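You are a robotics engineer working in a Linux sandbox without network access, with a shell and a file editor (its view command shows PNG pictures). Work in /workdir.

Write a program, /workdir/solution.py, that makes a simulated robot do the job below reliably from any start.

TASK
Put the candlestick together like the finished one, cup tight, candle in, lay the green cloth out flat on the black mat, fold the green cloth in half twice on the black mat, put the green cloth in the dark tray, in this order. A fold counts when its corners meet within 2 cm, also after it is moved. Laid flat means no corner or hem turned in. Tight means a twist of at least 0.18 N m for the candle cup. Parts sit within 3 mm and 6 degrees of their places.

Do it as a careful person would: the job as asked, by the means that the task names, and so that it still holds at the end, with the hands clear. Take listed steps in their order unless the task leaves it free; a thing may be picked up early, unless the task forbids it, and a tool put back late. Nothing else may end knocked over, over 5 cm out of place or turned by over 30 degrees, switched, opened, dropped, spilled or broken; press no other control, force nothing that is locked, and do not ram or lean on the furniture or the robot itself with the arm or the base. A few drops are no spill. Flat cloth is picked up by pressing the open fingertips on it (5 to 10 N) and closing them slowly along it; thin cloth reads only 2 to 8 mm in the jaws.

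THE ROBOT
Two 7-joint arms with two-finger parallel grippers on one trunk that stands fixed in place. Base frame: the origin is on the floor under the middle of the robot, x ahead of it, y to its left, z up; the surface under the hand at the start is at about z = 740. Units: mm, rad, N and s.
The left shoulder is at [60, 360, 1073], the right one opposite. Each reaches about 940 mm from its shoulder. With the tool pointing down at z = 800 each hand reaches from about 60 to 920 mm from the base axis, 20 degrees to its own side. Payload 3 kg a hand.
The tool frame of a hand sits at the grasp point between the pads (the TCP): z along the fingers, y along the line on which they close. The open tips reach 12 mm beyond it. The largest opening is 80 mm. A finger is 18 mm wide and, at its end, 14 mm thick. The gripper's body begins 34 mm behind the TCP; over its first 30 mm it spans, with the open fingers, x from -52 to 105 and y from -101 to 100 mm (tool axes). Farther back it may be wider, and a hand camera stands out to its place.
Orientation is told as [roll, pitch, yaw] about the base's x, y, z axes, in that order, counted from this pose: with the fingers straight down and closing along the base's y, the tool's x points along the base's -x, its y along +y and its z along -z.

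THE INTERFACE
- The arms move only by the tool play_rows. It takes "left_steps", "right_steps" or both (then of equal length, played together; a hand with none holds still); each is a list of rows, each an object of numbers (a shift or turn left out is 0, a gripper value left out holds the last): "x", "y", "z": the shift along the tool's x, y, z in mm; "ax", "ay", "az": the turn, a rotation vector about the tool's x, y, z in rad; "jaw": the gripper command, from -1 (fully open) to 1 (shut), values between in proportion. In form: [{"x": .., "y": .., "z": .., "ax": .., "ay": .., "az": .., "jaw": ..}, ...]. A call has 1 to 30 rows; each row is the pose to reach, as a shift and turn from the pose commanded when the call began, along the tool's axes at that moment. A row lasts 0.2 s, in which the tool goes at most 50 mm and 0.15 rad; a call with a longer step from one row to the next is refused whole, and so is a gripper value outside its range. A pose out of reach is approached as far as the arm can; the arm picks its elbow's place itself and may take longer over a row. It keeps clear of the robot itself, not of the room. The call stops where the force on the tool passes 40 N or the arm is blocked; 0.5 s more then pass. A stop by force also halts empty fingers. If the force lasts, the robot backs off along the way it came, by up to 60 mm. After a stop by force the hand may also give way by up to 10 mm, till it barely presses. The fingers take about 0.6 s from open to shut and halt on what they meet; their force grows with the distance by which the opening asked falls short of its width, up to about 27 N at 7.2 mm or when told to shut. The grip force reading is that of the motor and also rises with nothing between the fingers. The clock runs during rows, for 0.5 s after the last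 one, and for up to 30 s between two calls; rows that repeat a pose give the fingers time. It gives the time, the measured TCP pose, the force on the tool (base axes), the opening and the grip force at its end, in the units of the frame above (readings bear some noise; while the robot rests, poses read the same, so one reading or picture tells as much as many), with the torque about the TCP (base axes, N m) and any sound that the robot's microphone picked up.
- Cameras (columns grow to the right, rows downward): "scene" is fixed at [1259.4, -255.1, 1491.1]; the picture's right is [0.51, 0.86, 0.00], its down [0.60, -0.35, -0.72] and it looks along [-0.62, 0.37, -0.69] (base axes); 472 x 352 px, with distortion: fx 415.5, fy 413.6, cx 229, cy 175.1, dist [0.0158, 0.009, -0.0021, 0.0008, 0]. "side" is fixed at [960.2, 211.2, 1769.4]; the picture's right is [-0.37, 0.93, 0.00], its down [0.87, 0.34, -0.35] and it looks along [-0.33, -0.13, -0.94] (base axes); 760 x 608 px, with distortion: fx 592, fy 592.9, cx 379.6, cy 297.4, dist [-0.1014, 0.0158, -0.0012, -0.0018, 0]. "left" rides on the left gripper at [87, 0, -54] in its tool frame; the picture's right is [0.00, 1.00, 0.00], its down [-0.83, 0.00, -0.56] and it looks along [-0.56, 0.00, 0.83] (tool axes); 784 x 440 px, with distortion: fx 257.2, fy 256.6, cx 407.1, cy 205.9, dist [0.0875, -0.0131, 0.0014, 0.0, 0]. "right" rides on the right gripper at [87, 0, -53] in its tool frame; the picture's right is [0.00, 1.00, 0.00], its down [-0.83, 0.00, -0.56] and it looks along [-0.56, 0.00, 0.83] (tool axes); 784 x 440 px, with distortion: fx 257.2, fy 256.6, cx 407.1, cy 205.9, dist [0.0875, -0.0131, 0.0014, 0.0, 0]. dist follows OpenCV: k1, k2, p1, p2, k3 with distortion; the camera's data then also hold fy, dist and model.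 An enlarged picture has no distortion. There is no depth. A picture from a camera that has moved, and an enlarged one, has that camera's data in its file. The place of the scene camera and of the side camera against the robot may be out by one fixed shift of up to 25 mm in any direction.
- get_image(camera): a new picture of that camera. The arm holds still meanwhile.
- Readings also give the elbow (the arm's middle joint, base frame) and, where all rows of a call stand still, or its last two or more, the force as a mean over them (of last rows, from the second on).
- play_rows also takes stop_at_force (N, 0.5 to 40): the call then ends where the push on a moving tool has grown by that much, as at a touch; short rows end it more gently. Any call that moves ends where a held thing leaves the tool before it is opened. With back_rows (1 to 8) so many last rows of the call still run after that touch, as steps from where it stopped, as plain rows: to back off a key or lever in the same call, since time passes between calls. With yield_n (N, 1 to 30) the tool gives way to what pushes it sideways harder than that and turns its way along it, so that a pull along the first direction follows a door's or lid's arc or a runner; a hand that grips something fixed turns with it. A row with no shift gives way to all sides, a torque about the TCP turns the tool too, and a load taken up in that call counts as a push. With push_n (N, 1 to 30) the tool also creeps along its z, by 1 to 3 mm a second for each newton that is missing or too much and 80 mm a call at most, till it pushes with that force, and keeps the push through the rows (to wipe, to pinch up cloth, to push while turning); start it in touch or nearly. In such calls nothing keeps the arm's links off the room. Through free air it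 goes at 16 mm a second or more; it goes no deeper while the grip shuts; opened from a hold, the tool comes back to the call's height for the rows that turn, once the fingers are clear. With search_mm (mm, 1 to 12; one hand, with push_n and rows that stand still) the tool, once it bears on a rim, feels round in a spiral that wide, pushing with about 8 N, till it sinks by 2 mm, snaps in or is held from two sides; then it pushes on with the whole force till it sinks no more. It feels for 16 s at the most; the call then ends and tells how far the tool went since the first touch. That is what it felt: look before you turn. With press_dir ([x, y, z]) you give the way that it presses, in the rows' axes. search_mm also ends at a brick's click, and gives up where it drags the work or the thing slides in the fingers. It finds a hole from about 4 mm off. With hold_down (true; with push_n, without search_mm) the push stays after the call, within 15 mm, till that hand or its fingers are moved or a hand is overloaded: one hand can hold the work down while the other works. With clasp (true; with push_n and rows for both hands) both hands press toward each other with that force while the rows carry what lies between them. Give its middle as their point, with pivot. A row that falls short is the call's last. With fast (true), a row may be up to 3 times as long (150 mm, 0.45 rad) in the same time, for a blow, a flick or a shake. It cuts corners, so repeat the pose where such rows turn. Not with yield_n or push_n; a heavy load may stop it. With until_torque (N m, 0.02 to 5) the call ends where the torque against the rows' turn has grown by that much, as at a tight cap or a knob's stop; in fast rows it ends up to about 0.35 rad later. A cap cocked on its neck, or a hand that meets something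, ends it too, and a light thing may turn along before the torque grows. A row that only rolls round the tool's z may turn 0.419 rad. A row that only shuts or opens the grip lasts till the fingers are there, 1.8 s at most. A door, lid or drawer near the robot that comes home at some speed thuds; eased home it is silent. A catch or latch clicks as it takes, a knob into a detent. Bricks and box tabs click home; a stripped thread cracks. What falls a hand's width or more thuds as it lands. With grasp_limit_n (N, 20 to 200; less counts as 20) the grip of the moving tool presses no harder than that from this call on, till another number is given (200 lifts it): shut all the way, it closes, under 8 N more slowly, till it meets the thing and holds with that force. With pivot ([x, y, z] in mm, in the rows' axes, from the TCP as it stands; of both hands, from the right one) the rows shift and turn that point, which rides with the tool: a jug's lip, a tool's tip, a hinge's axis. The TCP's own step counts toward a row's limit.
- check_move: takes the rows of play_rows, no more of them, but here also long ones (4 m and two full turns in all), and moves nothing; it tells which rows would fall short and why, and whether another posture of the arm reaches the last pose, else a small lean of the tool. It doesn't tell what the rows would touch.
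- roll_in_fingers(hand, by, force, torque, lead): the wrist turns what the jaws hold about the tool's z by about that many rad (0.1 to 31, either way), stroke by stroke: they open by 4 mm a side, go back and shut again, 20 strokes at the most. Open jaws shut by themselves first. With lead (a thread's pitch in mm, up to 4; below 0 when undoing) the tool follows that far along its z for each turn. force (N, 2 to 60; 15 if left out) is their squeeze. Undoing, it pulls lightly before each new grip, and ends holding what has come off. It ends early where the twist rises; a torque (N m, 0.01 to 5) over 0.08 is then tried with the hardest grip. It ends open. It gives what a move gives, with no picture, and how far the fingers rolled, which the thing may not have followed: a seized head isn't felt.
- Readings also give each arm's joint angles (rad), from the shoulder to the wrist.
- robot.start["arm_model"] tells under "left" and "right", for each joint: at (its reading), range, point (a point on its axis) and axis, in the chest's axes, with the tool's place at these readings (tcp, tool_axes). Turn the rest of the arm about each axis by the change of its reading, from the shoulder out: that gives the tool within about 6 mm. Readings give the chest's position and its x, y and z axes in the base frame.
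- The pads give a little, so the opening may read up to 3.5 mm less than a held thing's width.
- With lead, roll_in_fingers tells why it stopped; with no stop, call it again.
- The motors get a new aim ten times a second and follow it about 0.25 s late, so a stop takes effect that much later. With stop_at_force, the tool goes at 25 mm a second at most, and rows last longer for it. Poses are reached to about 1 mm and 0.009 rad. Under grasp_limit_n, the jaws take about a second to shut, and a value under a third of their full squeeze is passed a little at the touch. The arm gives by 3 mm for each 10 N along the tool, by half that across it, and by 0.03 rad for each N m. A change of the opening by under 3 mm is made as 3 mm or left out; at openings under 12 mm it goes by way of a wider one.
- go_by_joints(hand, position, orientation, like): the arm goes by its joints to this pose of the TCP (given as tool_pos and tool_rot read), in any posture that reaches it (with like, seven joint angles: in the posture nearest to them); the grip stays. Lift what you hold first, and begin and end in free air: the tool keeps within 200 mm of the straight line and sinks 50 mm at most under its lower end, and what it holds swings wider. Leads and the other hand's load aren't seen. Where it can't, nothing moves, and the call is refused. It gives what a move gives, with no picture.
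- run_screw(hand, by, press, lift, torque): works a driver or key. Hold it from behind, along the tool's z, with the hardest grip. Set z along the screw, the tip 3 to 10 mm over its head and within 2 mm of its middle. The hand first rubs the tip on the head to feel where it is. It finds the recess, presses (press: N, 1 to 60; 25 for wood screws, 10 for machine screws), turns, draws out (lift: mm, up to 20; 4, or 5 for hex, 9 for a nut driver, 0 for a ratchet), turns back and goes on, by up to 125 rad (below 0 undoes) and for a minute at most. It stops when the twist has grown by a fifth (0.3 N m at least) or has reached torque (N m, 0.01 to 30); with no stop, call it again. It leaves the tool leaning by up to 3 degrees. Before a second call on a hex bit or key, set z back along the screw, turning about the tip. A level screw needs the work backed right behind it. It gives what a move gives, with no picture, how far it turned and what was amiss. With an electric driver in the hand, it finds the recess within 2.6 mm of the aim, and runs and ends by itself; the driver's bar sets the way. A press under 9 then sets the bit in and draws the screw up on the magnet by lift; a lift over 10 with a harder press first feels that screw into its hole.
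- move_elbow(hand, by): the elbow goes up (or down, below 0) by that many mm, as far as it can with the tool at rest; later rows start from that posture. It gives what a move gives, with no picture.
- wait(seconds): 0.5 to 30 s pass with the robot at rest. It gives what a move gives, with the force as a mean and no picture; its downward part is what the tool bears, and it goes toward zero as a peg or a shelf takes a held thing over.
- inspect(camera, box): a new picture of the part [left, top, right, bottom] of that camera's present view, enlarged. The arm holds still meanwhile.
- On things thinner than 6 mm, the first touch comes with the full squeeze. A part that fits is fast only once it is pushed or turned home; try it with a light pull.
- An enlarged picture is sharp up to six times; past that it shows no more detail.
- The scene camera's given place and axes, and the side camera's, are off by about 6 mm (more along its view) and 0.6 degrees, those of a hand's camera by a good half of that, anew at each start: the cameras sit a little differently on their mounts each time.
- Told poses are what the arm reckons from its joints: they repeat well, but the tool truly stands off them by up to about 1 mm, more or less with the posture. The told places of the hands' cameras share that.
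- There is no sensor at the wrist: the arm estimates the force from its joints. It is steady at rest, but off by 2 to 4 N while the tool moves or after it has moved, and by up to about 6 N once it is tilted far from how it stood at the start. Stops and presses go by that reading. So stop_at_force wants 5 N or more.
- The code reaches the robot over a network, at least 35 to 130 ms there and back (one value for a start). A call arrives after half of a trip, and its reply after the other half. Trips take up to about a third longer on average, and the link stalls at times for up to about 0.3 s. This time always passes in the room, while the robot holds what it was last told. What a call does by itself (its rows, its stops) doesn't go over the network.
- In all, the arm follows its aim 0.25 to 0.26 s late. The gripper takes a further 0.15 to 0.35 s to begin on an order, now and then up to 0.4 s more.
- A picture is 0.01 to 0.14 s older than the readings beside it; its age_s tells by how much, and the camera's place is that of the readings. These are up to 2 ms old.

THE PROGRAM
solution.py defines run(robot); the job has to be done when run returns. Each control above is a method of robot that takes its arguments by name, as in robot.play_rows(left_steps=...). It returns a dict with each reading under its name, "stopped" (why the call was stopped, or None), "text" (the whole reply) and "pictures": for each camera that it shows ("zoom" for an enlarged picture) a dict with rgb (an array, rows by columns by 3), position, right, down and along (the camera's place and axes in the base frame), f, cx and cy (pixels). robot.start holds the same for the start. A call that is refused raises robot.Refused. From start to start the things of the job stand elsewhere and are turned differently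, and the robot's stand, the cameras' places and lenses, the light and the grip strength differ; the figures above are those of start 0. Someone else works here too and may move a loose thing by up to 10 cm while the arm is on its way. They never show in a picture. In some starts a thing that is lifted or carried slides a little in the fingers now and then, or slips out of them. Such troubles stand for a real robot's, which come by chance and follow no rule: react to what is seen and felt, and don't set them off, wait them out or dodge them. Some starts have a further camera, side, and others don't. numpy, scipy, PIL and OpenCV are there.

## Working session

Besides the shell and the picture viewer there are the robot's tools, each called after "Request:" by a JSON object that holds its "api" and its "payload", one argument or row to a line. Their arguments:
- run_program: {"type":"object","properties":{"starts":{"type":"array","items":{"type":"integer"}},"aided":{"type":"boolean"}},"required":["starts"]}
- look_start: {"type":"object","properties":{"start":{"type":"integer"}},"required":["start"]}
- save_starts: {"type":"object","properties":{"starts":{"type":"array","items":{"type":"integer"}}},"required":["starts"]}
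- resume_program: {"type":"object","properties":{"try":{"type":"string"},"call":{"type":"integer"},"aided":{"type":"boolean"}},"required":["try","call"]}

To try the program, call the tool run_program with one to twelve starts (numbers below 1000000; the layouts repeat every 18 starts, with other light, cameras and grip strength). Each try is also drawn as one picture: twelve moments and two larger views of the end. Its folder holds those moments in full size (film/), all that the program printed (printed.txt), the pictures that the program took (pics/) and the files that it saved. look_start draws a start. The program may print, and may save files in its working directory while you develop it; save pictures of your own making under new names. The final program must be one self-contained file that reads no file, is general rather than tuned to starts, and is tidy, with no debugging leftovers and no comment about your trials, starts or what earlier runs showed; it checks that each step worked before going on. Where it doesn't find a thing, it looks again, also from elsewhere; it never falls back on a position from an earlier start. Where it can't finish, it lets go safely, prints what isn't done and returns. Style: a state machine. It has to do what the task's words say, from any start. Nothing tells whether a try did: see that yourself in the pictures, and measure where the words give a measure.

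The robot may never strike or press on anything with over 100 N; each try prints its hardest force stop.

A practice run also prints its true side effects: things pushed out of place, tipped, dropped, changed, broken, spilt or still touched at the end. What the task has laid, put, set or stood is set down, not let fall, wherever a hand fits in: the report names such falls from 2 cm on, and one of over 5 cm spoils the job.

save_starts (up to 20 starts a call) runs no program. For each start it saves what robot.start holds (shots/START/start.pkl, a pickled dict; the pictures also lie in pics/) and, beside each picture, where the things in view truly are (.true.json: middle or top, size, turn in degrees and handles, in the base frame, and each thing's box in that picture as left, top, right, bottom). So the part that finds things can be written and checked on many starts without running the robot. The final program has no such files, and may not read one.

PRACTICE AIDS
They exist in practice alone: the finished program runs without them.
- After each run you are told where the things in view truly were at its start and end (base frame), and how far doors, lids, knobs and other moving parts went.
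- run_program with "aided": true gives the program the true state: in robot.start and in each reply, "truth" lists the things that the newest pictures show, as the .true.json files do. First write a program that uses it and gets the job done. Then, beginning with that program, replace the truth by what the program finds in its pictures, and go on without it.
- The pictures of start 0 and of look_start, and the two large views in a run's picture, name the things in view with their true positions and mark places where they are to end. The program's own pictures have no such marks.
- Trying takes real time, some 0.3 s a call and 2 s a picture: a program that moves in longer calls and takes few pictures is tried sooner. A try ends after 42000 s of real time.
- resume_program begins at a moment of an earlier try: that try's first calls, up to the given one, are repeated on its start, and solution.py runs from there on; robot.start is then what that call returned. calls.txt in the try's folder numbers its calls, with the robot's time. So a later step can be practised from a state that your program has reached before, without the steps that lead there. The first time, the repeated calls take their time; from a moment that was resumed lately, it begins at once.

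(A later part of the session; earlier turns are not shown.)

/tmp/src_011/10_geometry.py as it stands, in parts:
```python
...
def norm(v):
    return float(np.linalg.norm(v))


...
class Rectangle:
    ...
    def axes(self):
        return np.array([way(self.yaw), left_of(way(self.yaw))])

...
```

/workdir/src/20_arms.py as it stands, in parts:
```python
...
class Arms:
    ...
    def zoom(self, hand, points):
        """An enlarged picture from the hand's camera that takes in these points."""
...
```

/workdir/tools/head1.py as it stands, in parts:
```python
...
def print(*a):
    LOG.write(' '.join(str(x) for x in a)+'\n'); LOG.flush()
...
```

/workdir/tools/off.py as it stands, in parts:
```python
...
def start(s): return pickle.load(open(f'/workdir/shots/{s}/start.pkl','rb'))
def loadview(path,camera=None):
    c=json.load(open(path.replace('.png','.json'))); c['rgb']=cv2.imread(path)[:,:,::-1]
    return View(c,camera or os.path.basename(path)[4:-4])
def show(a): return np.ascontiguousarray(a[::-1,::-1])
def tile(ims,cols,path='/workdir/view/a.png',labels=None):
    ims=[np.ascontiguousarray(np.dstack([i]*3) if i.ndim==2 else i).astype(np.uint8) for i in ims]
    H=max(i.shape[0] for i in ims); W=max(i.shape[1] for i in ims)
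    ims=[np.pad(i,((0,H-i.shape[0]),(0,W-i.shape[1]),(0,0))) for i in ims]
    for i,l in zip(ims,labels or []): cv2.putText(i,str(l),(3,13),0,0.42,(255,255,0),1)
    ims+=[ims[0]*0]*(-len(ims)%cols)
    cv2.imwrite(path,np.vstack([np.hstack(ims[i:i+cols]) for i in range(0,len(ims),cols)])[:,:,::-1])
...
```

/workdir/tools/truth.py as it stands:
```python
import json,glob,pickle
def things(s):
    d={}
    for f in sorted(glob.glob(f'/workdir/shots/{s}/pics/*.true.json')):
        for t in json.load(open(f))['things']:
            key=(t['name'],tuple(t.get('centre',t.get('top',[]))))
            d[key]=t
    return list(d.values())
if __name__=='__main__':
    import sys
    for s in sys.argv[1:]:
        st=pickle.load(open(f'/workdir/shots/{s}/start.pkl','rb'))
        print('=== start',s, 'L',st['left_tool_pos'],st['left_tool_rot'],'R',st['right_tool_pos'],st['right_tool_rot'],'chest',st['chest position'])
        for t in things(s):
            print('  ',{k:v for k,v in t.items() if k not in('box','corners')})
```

View /workdir/view/a.png

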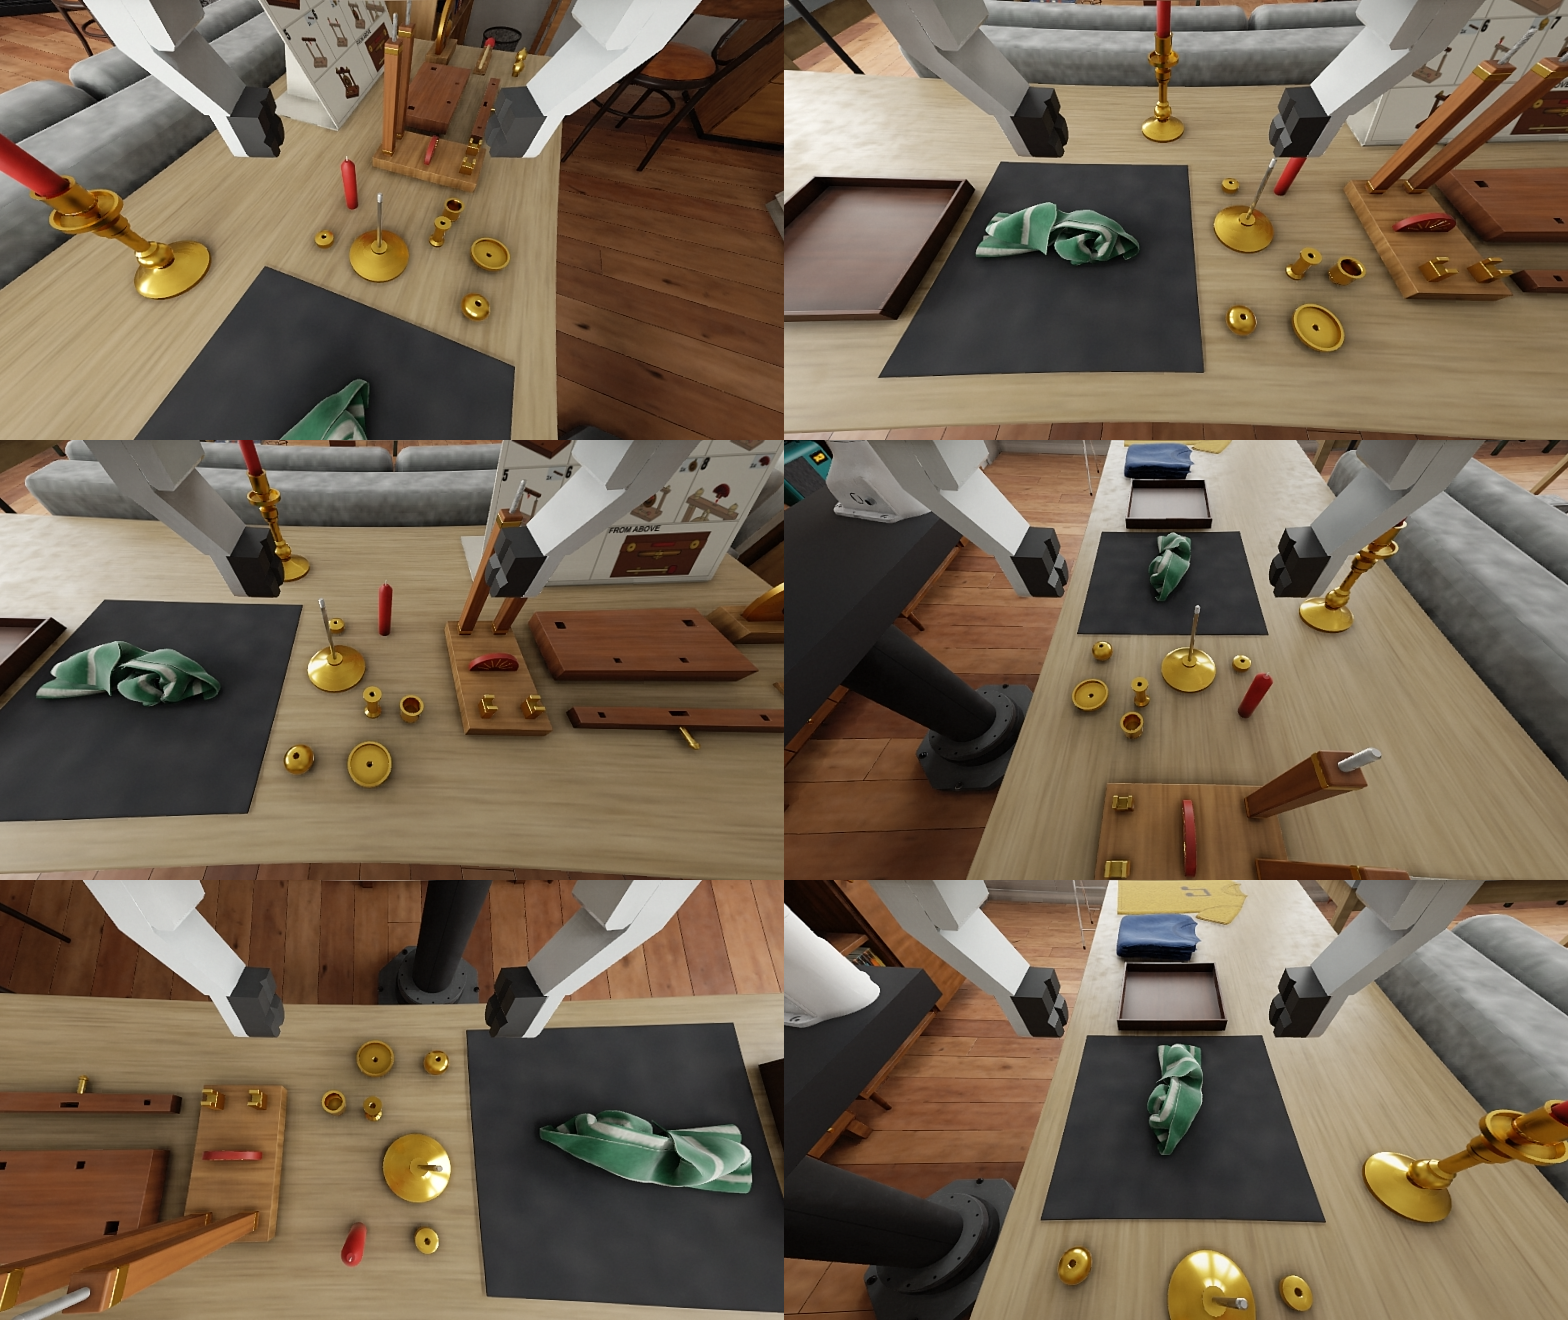

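```bash
cd /workdir && cat > /tmp/a.py <<'E'
exec(open('/workdir/tools/off.py').read())
fs=sorted(glob.glob('/workdir/runs/003_start0/pics/*zoom.png'))
print(fs)
vs=[loadview(f) for f in fs]
for f,v in zip(fs,vs): print(f[-13:],v.size,v.focal,v.position,v.axes[:,2])
tile([cv2.resize(v.rgb,None,fx=500/v.size[0],fy=500/v.size[0],interpolation=cv2.INTER_AREA) for v in vs[:12]],3,labels=[f[-12:-9] for f in fs])
E
python /tmp/a.py; ls runs/006_start16/pics runs/006_start2/pics | head -80
```

```text
['/workdir/runs/003_start0/pics/004_zoom.png', '/workdir/runs/003_start0/pics/005_zoom.png', '/workdir/runs/003_start0/pics/011_zoom.png', '/workdir/runs/003_start0/pics/012_zoom.png', '/workdir/runs/003_start0/pics/013_zoom.png', '/workdir/runs/003_start0/pics/015_zoom.png', '/workdir/runs/003_start0/pics/016_zoom.png', '/workdir/runs/003_start0/pics/017_zoom.png', '/workdir/runs/003_start0/pics/018_zoom.png']
/004_zoom.png [784 443] [1023.5 1023.5] [816.4 155.5 825.4] [ 0.87 -0.48 -0.07]
/005_zoom.png [784 443] [1028.8 1028.8] [816.5 155.7 825.3] [ 0.87 -0.48 -0.07]
/011_zoom.png [784 443] [1509.6 1509.6] [ 437.6 -213.4  784.8] [ 0.93 -0.   -0.37]
/012_zoom.png [784 443] [1508. 1508.] [ 437.6 -213.4  784.8] [ 0.93 -0.   -0.37]
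/013_zoom.png [784 443] [1505.3 1505.3] [ 437.6 -213.4  784.9] [ 0.93 -0.   -0.37]
/015_zoom.png [784 443] [1514.4 1514.4] [ 437.6 -213.4  784.9] [ 0.93 -0.   -0.37]
/016_zoom.png [784 443] [1512.6 1512.6] [ 437.6 -213.4  784.9] [ 0.93 -0.   -0.37]
/017_zoom.png [784 443] [1512.6 1512.6] [ 437.6 -213.4  784.9] [ 0.93 -0.   -0.37]
/018_zoom.png [784 443] [1540.4 1540.4] [ 437.6 -213.4  784.9] [ 0.93 -0.   -0.37]
runs/006_start16/pics:
000_left.json
000_left.png
000_right.json
000_right.png
000_scene.json
000_scene.png
000_side.json
000_side.png
010_right.json
010_right.png
020_scene.json
020_scene.png
029_right.json
029_right.png
037_right.json
037_right.png
038_zoom.json
038_zoom.png
044_scene.json
044_scene.png
053_right.json
053_right.png
061_right.json
061_right.png
062_zoom.json
062_zoom.png
069_scene.json
069_scene.png
074_right.json
074_right.png
075_scene.json
075_scene.png
079_right.json
079_right.png
080_scene.json
080_scene.png
090_scene.json
090_scene.png
099_right.json
099_right.png
106_right.json
106_right.png
107_zoom.json
107_zoom.png
114_scene.json
114_scene.png
123_right.json
123_right.png
131_right.json
131_right.png
132_zoom.json
132_zoom.png
138_scene.json
138_scene.png
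146_right.json
146_right.png
154_right.json
154_right.png
155_zoom.json
155_zoom.png
161_scene.json
161_scene.png
164_scene.json
164_scene.png
167_scene.json
167_scene.png
170_scene.json
170_scene.png

runs/006_start2/pics:
000_left.json
000_left.png
000_right.json
000_right.png
000_scene.json
000_scene.png
000_side.json
000_side.png
005_left.json
```

View /workdir/view/a.png

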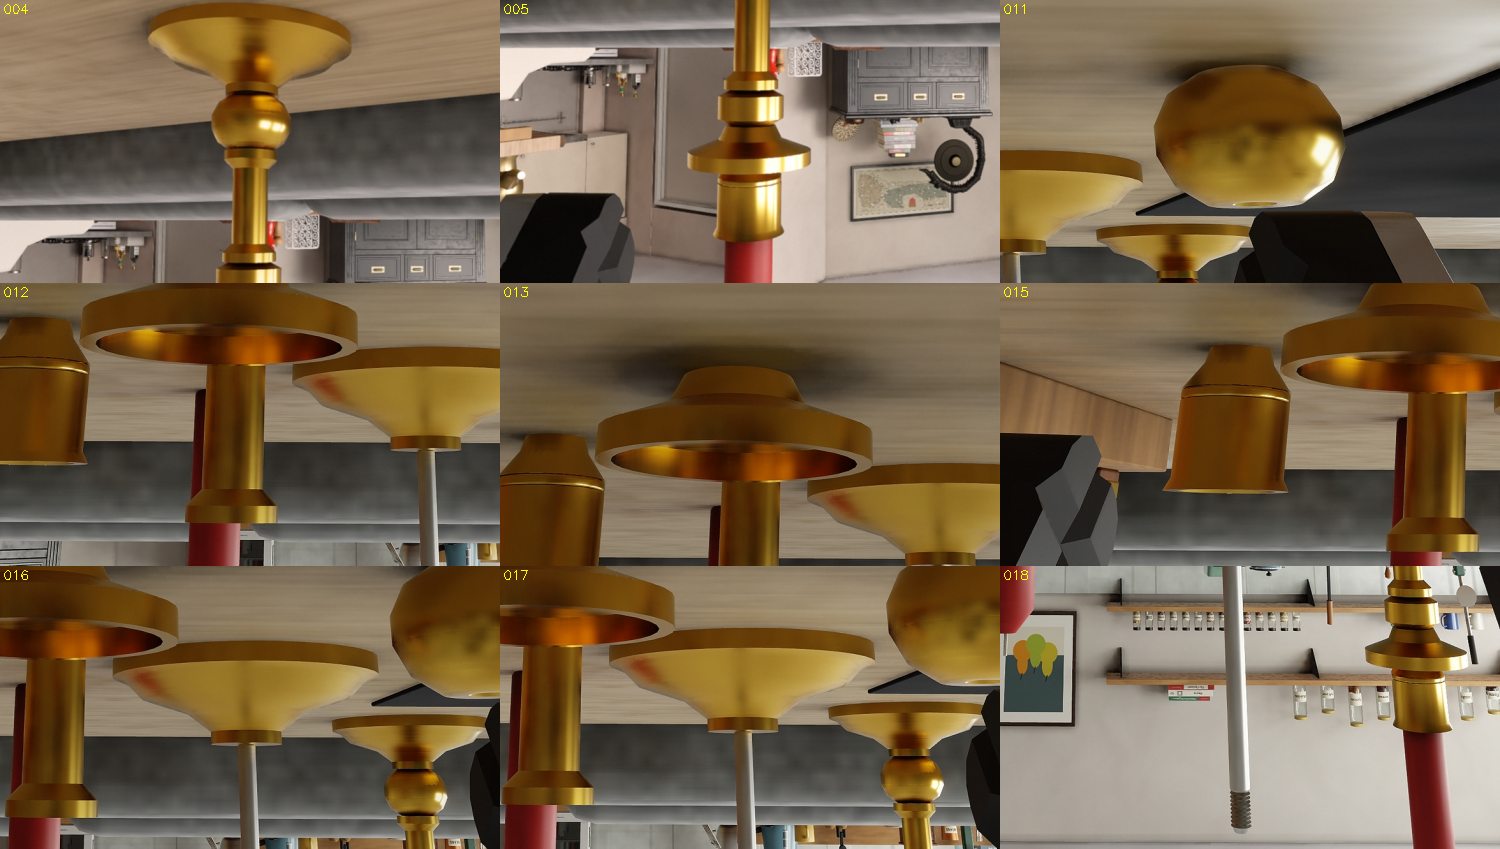

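```bash
cd /workdir && cat > /tmp/a.py <<'E'
exec(open('/workdir/tools/off.py').read())
a=show(loadview('/workdir/runs/003_start0/pics/005_zoom.png').rgb)[:,270:520]
b=show(loadview('/workdir/runs/003_start0/pics/004_zoom.png').rgb)[:,220:570]
ims=[cv2.resize(x,None,fx=1.6,fy=1.6,interpolation=cv2.INTER_CUBIC) for x in (a,b)]
c=[show(loadview(f'/workdir/runs/006_start16/pics/{n}_zoom.png').rgb) for n in ('038','062','107','132','155')]
top=np.hstack(ims); 
r=np.vstack([cv2.resize(x,(418,236),interpolation=cv2.INTER_AREA) for x in c[2:]])
top=np.hstack([top[:708],r[:708]])
cv2.imwrite('/workdir/view/a.png',top[:,:,::-1])
E
python /tmp/a.py
```

```text
(no output)
```

View /workdir/view/a.png

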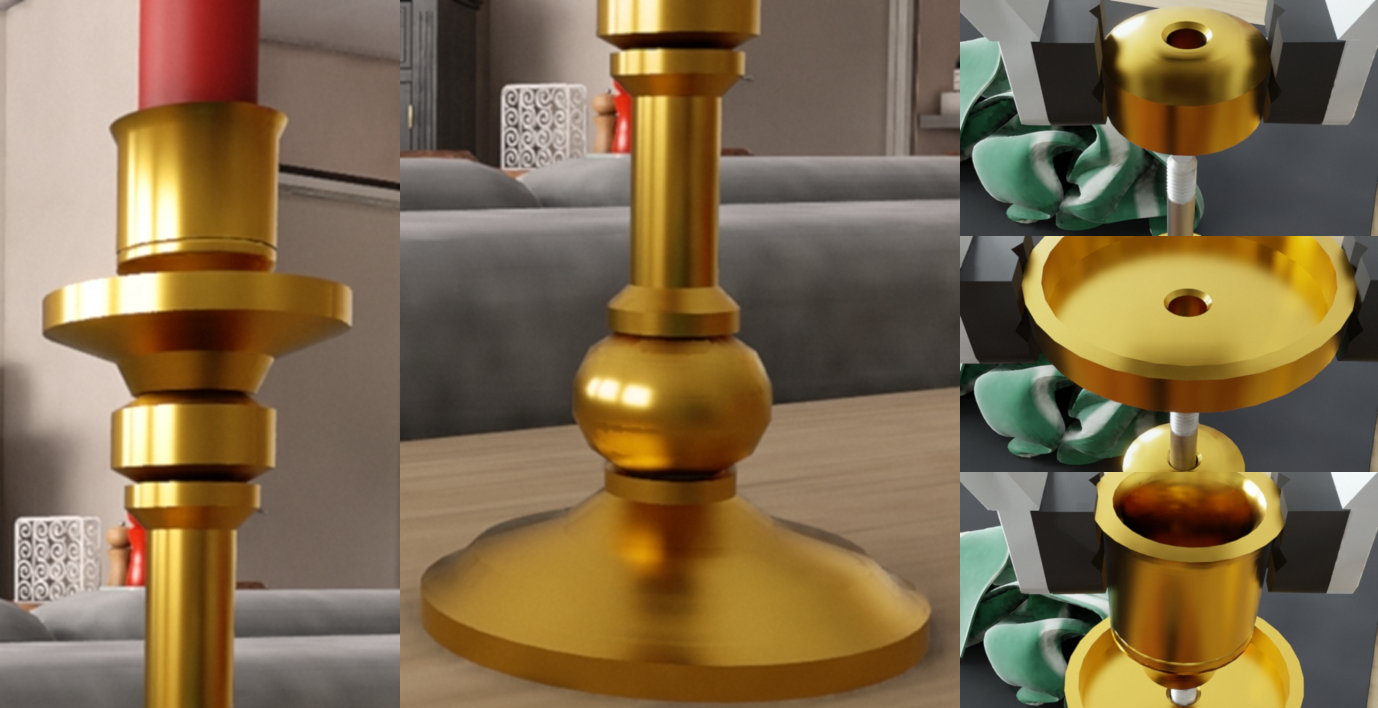

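```bash
cd /workdir && grep -n "roll\|screw\|torque" runs/006_start16/solution.py | head -30; for k in 16 2 4 5 7 8; do echo == $k; grep -h "roll_in\|until_torque" runs/006_start$k/log.txt runs/006_start$k/printed.txt 2>/dev/null| cut -c1-420 | head -8; done
```

```text
42:            print(' ',h[0],L[h+'_tool_pos'],L[h+'_tool_rot'],'F',L[h+'_ft_force'],'T',L[h+'_torque'],'w',L[h+'_width'],L[h+'_gripper_force'],'t',L['clock'],round(time.time()-s.t0))
133:    b.show(b.r.roll_in_fingers(hand=h,by=31,lead=1.0,torque=0.25),[h]); truth()
134:    b.show(b.r.roll_in_fingers(hand=h,by=31,lead=1.0,torque=0.25),[h]); truth()
135:    b.show(b.r.roll_in_fingers(hand=h,by=31,lead=1.0,torque=0.25),[h]); truth()
== 16
== 2
== 4
== 5
== 7
== 8
```

```bash
cd /workdir && cat > /tmp/a.py <<'E'
exec(open('/workdir/tools/off.py').read())
N=['candlestick foot','brass ball','brass stem','brass collar','drip pan','candle cup','red candle']
for s in range(18):
    T={t['name']:t for t in things(s)}
    print(s,' '.join(f"{n.split()[-1]}({T[n]['centre'][0]:.0f},{T[n]['centre'][1]:.0f})d{norm(np.array(T[n]['centre'][:2])-[60,-360]):.0f}" for n in N if n in T), 'chest',start(s)['chest position'])
E
python /tmp/a.py
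```

```text
0 foot(786,-171)d750 ball(637,-140)d618 stem(710,-231)d663 collar(877,-162)d841 pan(631,-229)d586 cup(701,-284)d645 candle(869,-250)d816 chest [0.2, 0.1, 1073.1]
1 foot(778,-172)d742 ball(650,-143)d629 stem(687,-214)d644 collar(905,-156)d869 pan(618,-211)d578 cup(784,-311)d726 candle(770,-260)d717 chest [-0.0, 0.1, 1072.9]
2 foot(761,-153)d731 ball(630,-135)d613 stem(751,-245)d701 collar(903,-138)d872 pan(645,-265)d593 cup(920,-277)d864 candle(841,-257)d788 chest [-0.1, -0.0, 1073.0]
3 foot(750,-54)d755 ball(649,-52)d665 stem(724,-203)d682 collar(846,-50)d845 pan(632,-159)d606 cup(754,-148)d726 candle(894,-57)d887 chest [-0.1, -0.1, 1073.0]
4 foot(802,-175)d765 ball(597,-134)d583 stem(730,-310)d672 collar(882,-125)d855 pan(675,-161)d646 cup(805,-271)d750 candle(907,-193)d863 chest [-0.1, -0.2, 1072.9]
5 foot(792,-161)d759 ball(597,-129)d585 stem(744,-265)d691 collar(886,-165)d849 pan(641,-238)d594 cup(819,-266)d765 candle(935,-218)d886 chest [0.1, 0.1, 1072.9]
6 foot(776,-167)d742 ball(605,-139)d588 stem(718,-300)d661 collar(921,-166)d883 pan(635,-209)d594 cup(700,-254)d649 candle(770,-255)d718 chest [0.2, 0.1, 1072.9]
7 foot(788,-171)d752 ball(604,-146)d585 stem(658,-173)d627 collar(881,-145)d849 pan(611,-259)d560 cup(768,-292)d711 candle(929,-175)d888 chest [0.1, 0.0, 1073.0]
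8 foot(783,-178)d746 ball(670,-135)d650 stem(682,-235)d634 collar(867,-145)d835 pan(607,-235)d561 cup(692,-297)d635 candle(861,-258)d807 chest [-0.0, -0.0, 1073.1]
9 foot(794,-161)d760 ball(637,-141)d617 stem(701,-277)d646 collar(916,-132)d886 pan(655,-218)d612 cup(791,-249)d739 candle(854,-245)d802 chest [-0.1, -0.1, 1073.0]
10 foot(795,-171)d759 ball(695,-153)d668 stem(716,-269)d662 collar(907,-149)d873 pan(631,-262)d579 cup(810,-291)d753 candle(909,-249)d856 chest [-0.1, 0.1, 1073.0]
11 foot(790,-166)d755 ball(588,-130)d576 stem(677,-268)d624 collar(921,-164)d883 pan(601,-223)d558 cup(684,-201)d644 candle(821,-280)d765 chest [-0.1, 0.1, 1072.9]
12 foot(766,-157)d735 ball(634,-148)d612 stem(685,-225)d639 collar(865,-158)d830 pan(594,-220)d552 cup(746,-240)d696 candle(857,-235)d807 chest [0.0, 0.0, 1072.9]
13 foot(804,-170)d768 ball(669,-159)d641 stem(671,-225)d626 collar(891,-147)d858 pan(581,-137)d567 cup(733,-297)d676 candle(891,-212)d844 chest [0.2, -0.0, 1073.0]
14 foot(772,-181)d734 ball(666,-151)d641 stem(707,-270)d653 collar(910,-134)d880 pan(627,-261)d576 cup(825,-272)d770 candle(906,-226)d857 chest [0.2, 0.0, 1072.9]
15 foot(796,-171)d760 ball(636,-135)d618 stem(693,-192)d655 collar(886,-150)d852 pan(608,-246)d560 cup(741,-300)d684 candle(927,-194)d883 chest [-0.0, -0.1, 1073.1]
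16 foot(798,-161)d764 ball(655,-146)d632 stem(701,-208)d659 collar(894,-153)d859 pan(622,-227)d578 cup(765,-287)d709 candle(846,-262)d792 chest [0.2, -0.1, 1072.9]
17 foot(754,-175)d718 ball(647,-148)d624 stem(739,-258)d687 collar(915,-144)d882 pan(646,-239)d598 cup(722,-312)d664 candle(804,-272)d749 chest [-0.2, -0.2, 1073.1]
```

```bash
cd /workdir && sed -n 84,150p runs/006_start16/solution.py | cut -c1-220; tail -42 runs/006_start16/printed.txt | cut -c1-330; grep -n roll runs/006_start16/calls.txt | cut -c1-300
```

```text
    b.move('right',[600,-100,900],tool(-np.pi/2),w=30)
    c=b.pic('left'); b.zoom(c,'left',[600,-100,960],260)
    b.move('right',[600,-100,900],tool(np.pi/2),w=0)
    b.move('right',[600,-100,900],tool(np.pi),w=0)
    c=b.pic('left'); b.zoom(c,'left',[600,-100,960],260)
    b.move('right',[600,-100,900],tool(0),w=80)
    for d in [0.3,0.3,0.3,0.5,0.5,-0.5,-0.5,-0.5,1,-1,2,-2]:
        b.play(right_steps=[{'x':d,'y':d}])
    print(b.r.check_move(right_steps=[{'x':-400}])['text'])
def stick(b,k):
    h='right'; T={t['name'].split()[-1]:np.array(t['centre'][:2]) for t in b.r.start['truth'] if 'centre' in t}
    def truth():
        b.pic('scene'); print({n:(t['centre'],t['tilt'],t['yaw']) for n,t in b.truth.items() if 'tilt' in t and n.split()[-1] in ('foot','ball','stem','collar','pan','cup','candle')})
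        for n,t in b.truth.items():
            if 'centre' in t: T[n.split()[-1]]=np.array(t['centre'][:2])
    b.move('left',[520,330,1050],tool(0))
    V=tool(0.3)
    def pick(p,z,R,w,high=930):
        b.move(h,np.r_[p,high],R,w=w); b.move(h,np.r_[p,z+25],R); settle(b,h,np.r_[p,z+25],R); b.move(h,np.r_[p,z],R,step=12); shut(b,h)
        b.pic(h)
    print('foot'); pick(T['foot'],862,V,30)
    b.move(h,np.r_[T['foot'],925],V,step=20); b.show(b.r.wait(seconds=1),[h])
    W=np.array([640.,-25]); b.move(h,np.r_[W,925],V,step=30); b.move(h,np.r_[W,868],V,step=20); b.move(h,np.r_[W,858],V,step=3,stop_at_force=6)
    b.grip(h,40); b.move(h,np.r_[W,940],V); truth(); 
    def thread(n,z,w,zrel,off=(0,0),R=V):
        print(n); pick(T[n],z,R,w); b.move(h,np.r_[T[n],z+170],R,step=30)
        top=881+2+(z-740)
        p=np.r_[T['foot']+off,top+8]
        b.move(h,p+[0,0,15],R,step=30); b.move(h,p,R); settle(b,h,p,R); c=b.pic(h); b.zoom(c,h,p-[0,0,15],200)
        r=b.move(h,p-[0,0,20],R,step=3,stop_at_force=5)
        if r['stopped']:
            b.play(right_steps=[{}]*2,push_n=6,search_mm=4)
        q=b.pose(h)[0]
        b.move(h,[q[0],q[1],zrel],R,step=6,stop_at_force=6)
    def leave(w):
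        b.grip(h,w); b.move(h,b.pose(h)[0]*[1,1,0]+[0,0,950]); truth()
    thread('ball',755,54,852); leave(54)
    thread('stem',786,40,852,off=(0,1.5)); leave(40)
    print('far collar')
    p=T['collar']; a=np.arctan2(p[1]+360,p[0]-60); u=np.array([np.cos(a),np.sin(a)])
    b.move(h,[700,-150,960],tool(a+np.pi/2),w=50)
    R=tool(a+np.pi-0.01,0.6,a)
    b.move(h,[760,-150,950],R); b.move(h,np.r_[p-10*u,830],R); b.pic(h); b.pic('scene')
    b.move(h,np.r_[p-3*u,775],R,step=20); b.move(h,np.r_[p-3*u,755],R,step=5,stop_at_force=8); shut(b,h); b.pic(h); b.pic('scene')
    q=b.pose(h)[0]; b.move(h,q+[-10,-2,12],R,step=10); S=np.array([780.,-150]); b.move(h,np.r_[S,767],R,step=25); b.move(h,np.r_[S,q[2]-2],R,step=4,stop_at_force=6)
    b.grip(h,50); b.move(h,np.r_[S-30*u,950],R); b.move(h,[700,-150,960],tool(a+np.pi/2)); b.move(h,[700,-150,960],V); truth()
    thread('collar',755,46,850,off=(2,0)); leave(46)
    thread('pan',756,72,868); leave(72)
    thread('cup',768,48,890)
    b.show(b.r.roll_in_fingers(hand=h,by=31,lead=1.0,torque=0.25),[h]); truth()
    b.show(b.r.roll_in_fingers(hand=h,by=31,lead=1.0,torque=0.25),[h]); truth()
    b.show(b.r.roll_in_fingers(hand=h,by=31,lead=1.0,torque=0.25),[h]); truth()
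    leave(48)
def cloth(b,k):
    h='left'
    b.move('right',[560,-260,1060],tool(0))
    P,yaw={4:([728,130,757],-0.8),5:([727,128,757],-1.2),7:([728,129,760],-0.8),8:([729,131,765],-0.8)}[k]
    b.move(h,[P[0],P[1],840],tool(yaw),w=40)
    b.move(h,P,tool(yaw),step=15); shut(b,h)
    b.move(h,[730,120,900],tool(yaw),step=30)
    for y in {4:(0,-1.2,1.2),5:(0.6,-0.6,-1.8),7:(0.3,-0.9,-2.1),8:(0.9,-0.3,-1.5)}[k]:
        b.move(h,[640,0,1150],tool(y)); b.move(h,[615,-40,1130],tool(y))
        b.move(h,[835,240,775],tool(y),step=30)
        b.move('right',[630,0,1020],tool(0))
        c=b.pic('right'); b.zoom(c,'right',[720,90,742],420)
        b.move('right',[560,-260,1060],tool(0))
def run(robot):
138:138 226.2 s roll_in_fingers
140:140 293.1 s roll_in_fingers
142:142 361.7 s roll_in_fingers
```

```bash
cd /workdir && cat runs/006_start16/printed.txt | head -5 | cut -c1-300; wc runs/006_start16/printed.txt; ls runs/006_start16; grep -n "" runs/006_start16/calls.txt | sed -n '60,146p' | awk '{printf "%s; ", $0}' | cut -c1-2500; for k in 2 16; do grep -n "turn\|twist\|rolled" runs/006_start$k/*.txt | cut -c1-400 | head; done
```

```text
0 0 0 runs/006_start16/printed.txt
calls.txt
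film
film.png
log.txt
pics
printed.txt
solution.py
60:60 66.0 s play_rows; 61:61 69.1 s play_rows; 62:62 70.5 s play_rows; 63:63 70.8 s get_image; 64:64 70.8 s get_image; 65:65 72.2 s play_rows; 66:66 73.6 s play_rows; 67:67 74.8 s play_rows; 68:68 74.8 s get_image; 69:69 74.9 s get_image; 70:70 75.9 s play_rows; 71:71 77.6 s play_rows; 72:72 79.0 s play_rows; 73:73 80.6 s play_rows; 74:74 82.2 s play_rows; 75:75 85.2 s play_rows; 76:76 88.1 s play_rows; 77:77 88.2 s get_image; 78:78 89.6 s play_rows; 79:79 91.0 s play_rows; 80:80 91.8 s play_rows; 81:81 92.7 s play_rows; 82:82 93.5 s play_rows; 83:83 94.6 s play_rows; 84:84 96.3 s play_rows; 85:85 96.4 s get_image; 86:86 98.2 s play_rows; 87:87 100.2 s play_rows; 88:88 101.0 s play_rows; 89:89 101.7 s play_rows; 90:90 102.5 s play_rows; 91:91 102.6 s get_image; 92:92 102.7 s inspect; 93:93 104.4 s play_rows; 94:94 111.9 s play_rows; 95:95 113.0 s play_rows; 96:96 114.1 s play_rows; 97:97 115.1 s play_rows; 98:98 115.2 s get_image; 99:99 116.8 s play_rows; 100:100 118.2 s play_rows; 101:101 119.0 s play_rows; 102:102 119.8 s play_rows; 103:103 120.6 s play_rows; 104:104 121.7 s play_rows; 105:105 123.4 s play_rows; 106:106 123.5 s get_image; 107:107 125.3 s play_rows; 108:108 127.3 s play_rows; 109:109 128.1 s play_rows; 110:110 128.8 s play_rows; 111:111 129.6 s play_rows; 112:112 130.4 s play_rows; 113:113 130.5 s get_image; 114:114 130.6 s inspect; 115:115 132.6 s play_rows; 116:116 134.0 s play_rows; 117:117 135.1 s play_rows; 118:118 136.1 s play_rows; 119:119 136.2 s get_image; 120:120 138.2 s play_rows; 121:121 139.7 s play_rows; 122:122 140.5 s play_rows; 123:123 141.3 s play_rows; 124:124 142.5 s play_rows; 125:125 144.2 s play_rows; 126:126 144.2 s get_image; 127:127 146.0 s play_rows; 128:128 148.6 s play_rows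; 129:129 149.4 s play_rows; 130:130 150.2 s play_rows; 131:131 151.0 s play_rows; 132:132 151.8 s play_rows; 133:133 151.9 s get_image; 134:134 152.0 s inspect; 135:135 153.2 s play_rows; 136:136 157.9 s play_rows; 137:137 158.9 s play_rows; 138:138 226.2 s roll_in_fingers; 139:139 226.3 s get_image; 140:140 293.1 s roll_in_fingers; 141:141 293.2 s get_image; 142:142 361.7 s roll_in_fingers; 143:143 361.8 s get_image; 144:144 363.0 s play_rows; 145:145 364.0 s play_rows; 146:146 364.1 s get_image; 
runs/006_start16/log.txt:155:   > ['fingers rolled: 17.628', 'strokes: 7']
runs/006_start16/log.txt:159:   > ['fingers rolled: 15.708', 'strokes: 6']
runs/006_start16/log.txt:163:   > ['fingers rolled: 15.708', 'strokes: 6']
```

```bash
cd /workdir && sed -n '146,170p' runs/006_start16/log.txt | cut -c1-700; grep -n "search\|felt\|sank\|since" runs/006_start16/log.txt runs/006_start2/log.txt | cut -c1-400
```

```text
  r [640.5, -23.4, 918.5] [0.007, 0.002, 0.299] F [1.0, -1.9, -2.0] T [0.32, -0.07, -0.06] w 28.9 34.9 t 151.8 644
   cloth [[753.0, 122.0, 743.0], [726.0, 14.0, 744.0], [723.0, 123.0, 762.0], [767.0, 234.0, 743.0]] 0.2
  r [641.2, -23.2, 915.7] [0.004, 0.003, 0.299] F [1.1, -1.9, 1.4] T [0.2, 0.02, 0.02] w 28.9 35.0 t 153.2 658
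   > ["stopped in row 3 (right hand): the force on the tool changed by as much as was asked; the commanded pose now lies on the row's line, as far along as the tool got"]
  r [643.7, -22.8, 909.3] [0.0, 0.0, 0.298] F [0.7, -1.7, 0.9] T [0.2, 0.05, -0.06] w 28.9 35.1 t 157.9 724
   > ['the right tool went since the first touch: [2.3, 0.4, -6.4]', 'stopped in row 2 (right hand): it sank and bears again, or is held from two sides; the commanded pose is now the measured one']
  r [643.7, -22.8, 909.3] [0.0, -0.001, 0.298] F [0.7, -2.2, 0.2] T [0.25, -0.01, -0.05] w 28.9 34.9 t 158.9 737
   > ["stopped in row 2 (right hand): the force on the tool changed by as much as was asked; the commanded pose now lies on the row's line, as far along as the tool got"]
  r [642.5, -23.0, 906.3] [-0.012, 0.002, -1.642] F [1.0, -1.6, -0.5] T [-0.03, -0.15, 0.17] w 44.9 0.1 t 226.2 1228
   > ['fingers rolled: 17.628', 'strokes: 7']
   cloth [[753.0, 122.0, 743.0], [726.0, 14.0, 744.0], [723.0, 123.0, 762.0], [767.0, 234.0, 743.0]] 0.2
{'candlestick foot': ([642.0, -23.0, 812.0], 0, -102.0), 'brass ball': ([642.0, -23.0, 783.0], 0, -79.0), 'brass stem': ([642.0, -23.0, 821.0], 0, -140.0), 'brass collar': ([642.0, -23.0, 854.0], 0, -94.0), 'drip pan': ([642.0, -23.0, 870.0], 0, -87.0), 'red candle': ([798.0, -291.0, 751.0], 90, -52.0), 'candle cup': ([642.0, -23.0, 892.0], 0, -130.0)}
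  r [643.4, -22.8, 903.9] [-0.004, 0.011, -1.656] F [-0.7, 0.0, 0.0] T [0.04, -0.15, 0.05] w 44.9 0.1 t 293.1 1717
   > ['fingers rolled: 15.708', 'strokes: 6']
   cloth [[753.0, 122.0, 743.0], [726.0, 14.0, 744.0], [723.0, 123.0, 762.0], [767.0, 234.0, 743.0]] 0.2
{'candlestick foot': ([643.0, -22.0, 812.0], 0, 165.0), 'brass ball': ([643.0, -22.0, 783.0], 0, -173.0), 'brass stem': ([643.0, -22.0, 821.0], 0, 126.0), 'brass collar': ([643.0, -22.0, 854.0], 0, 172.0), 'drip pan': ([643.0, -22.0, 870.0], 0, 179.0), 'red candle': ([798.0, -291.0, 751.0], 90, -52.0), 'candle cup': ([643.0, -22.0, 891.0], 0, 51.0)}
  r [642.3, -23.2, 902.9] [0.0, 0.007, -1.66] F [-0.4, -0.2, -0.8] T [-0.03, -0.05, -0.18] w 45.2 0.1 t 361.7 2100
   > ['fingers rolled: 15.708', 'strokes: 6']
   cloth [[753.0, 122.0, 743.0], [726.0, 14.0, 744.0], [723.0, 123.0, 762.0], [767.0, 234.0, 743.0]] 0.2
{'candlestick foot': ([642.0, -25.0, 812.0], 0, -15.0), 'brass ball': ([642.0, -24.0, 783.0], 0, 8.0), 'brass stem': ([642.0, -25.0, 821.0], 0, -54.0), 'brass collar': ([642.0, -25.0, 854.0], 0, -8.0), 'drip pan': ([642.0, -25.0, 870.0], 0, 0.0), 'red candle': ([798.0, -291.0, 751.0], 90, -52.0), 'candle cup': ([642.0, -25.0, 891.0], 0, -131.0)}
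  r [642.3, -23.1, 902.9] [0.0, 0.007, -1.66] F [-0.4, -0.2, -0.9] T [-0.03, -0.04, -0.18] w 48.4 0.0 t 363.0 2105
  r [642.2, -23.5, 949.4] [0.0, 0.009, -1.66] F [0.6, -1.0, -0.8] T [0.14, -0.09, -0.05] w 48.4 0.0 t 364.0 2108
   cloth [[753.0, 122.0, 743.0], [726.0, 14.0, 744.0], [723.0, 123.0, 762.0], [767.0, 234.0, 743.0]] 0.2
{'candlestick foot': ([642.0, -25.0, 812.0], 0, -15.0), 'brass ball': ([642.0, -24.0, 783.0], 0, 8.0), 'brass stem': ([642.0, -25.0, 821.0], 0, -54.0), 'brass collar': ([642.0, -25.0, 854.0], 0, -8.0), 'drip pan': ([642.0, -25.0, 870.0], 0, 0.0), 'red candle': ([798.0, -291.0, 751.0], 90, -52.0), 'candle cup': ([642.0, -25.0, 891.0], 0, -131.0)}
runs/006_start16/log.txt:103:   > ['the right tool went since the first touch: [-2.1, -1.0, -36.9]', 'stopped in row 2 (right hand): it sank and bears again, or is held from two sides; the commanded pose is now the measured one']
runs/006_start16/log.txt:151:   > ['the right tool went since the first touch: [2.3, 0.4, -6.4]', 'stopped in row 2 (right hand): it sank and bears again, or is held from two sides; the commanded pose is now the measured one']
```

```bash
cd /workdir && cat > /tmp/a.py <<'E'
exec(open('/workdir/tools/off.py').read())
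ims=[]
for s,n in ((0,4),(5,2),(9,3)):
    f=sorted(glob.glob(f'/workdir/runs/007_start{s}/pics/0[0-3]?_right.png'))[1:][n]
    v=loadview(f); c=cv2.GaussianBlur(v.rgb.astype(np.float32),(0,0),0.7)+2
    gr=c[...,1]/c[...,0]; bg=c[...,2]/c[...,1]
    t=(gr>0.75)&(gr<0.95)&(bg>0.6)&(bg<0.9)&(c[...,0]>70)
    a,b=np.median(gr[t]),np.median(bg[t]); print(a,b)
    gr/=a; bg/=b
    brass=np.clip((0.85-bg)/0.25,0,1)*np.clip((gr-0.55)/0.1,0,1)
    table=(np.abs(gr-1)<0.09)&(bg>0.86)&(bg<1.3)
    ims+=[show(v.rgb)[100:,150:650],show(brass*255)[100:,150:650],show(table*255)[100:,150:650]]
tile(ims,3)
E
python /tmp/a.py
```

```text
0.8576596 0.7452568
0.852514 0.74709374
0.9040731 0.79429764
```

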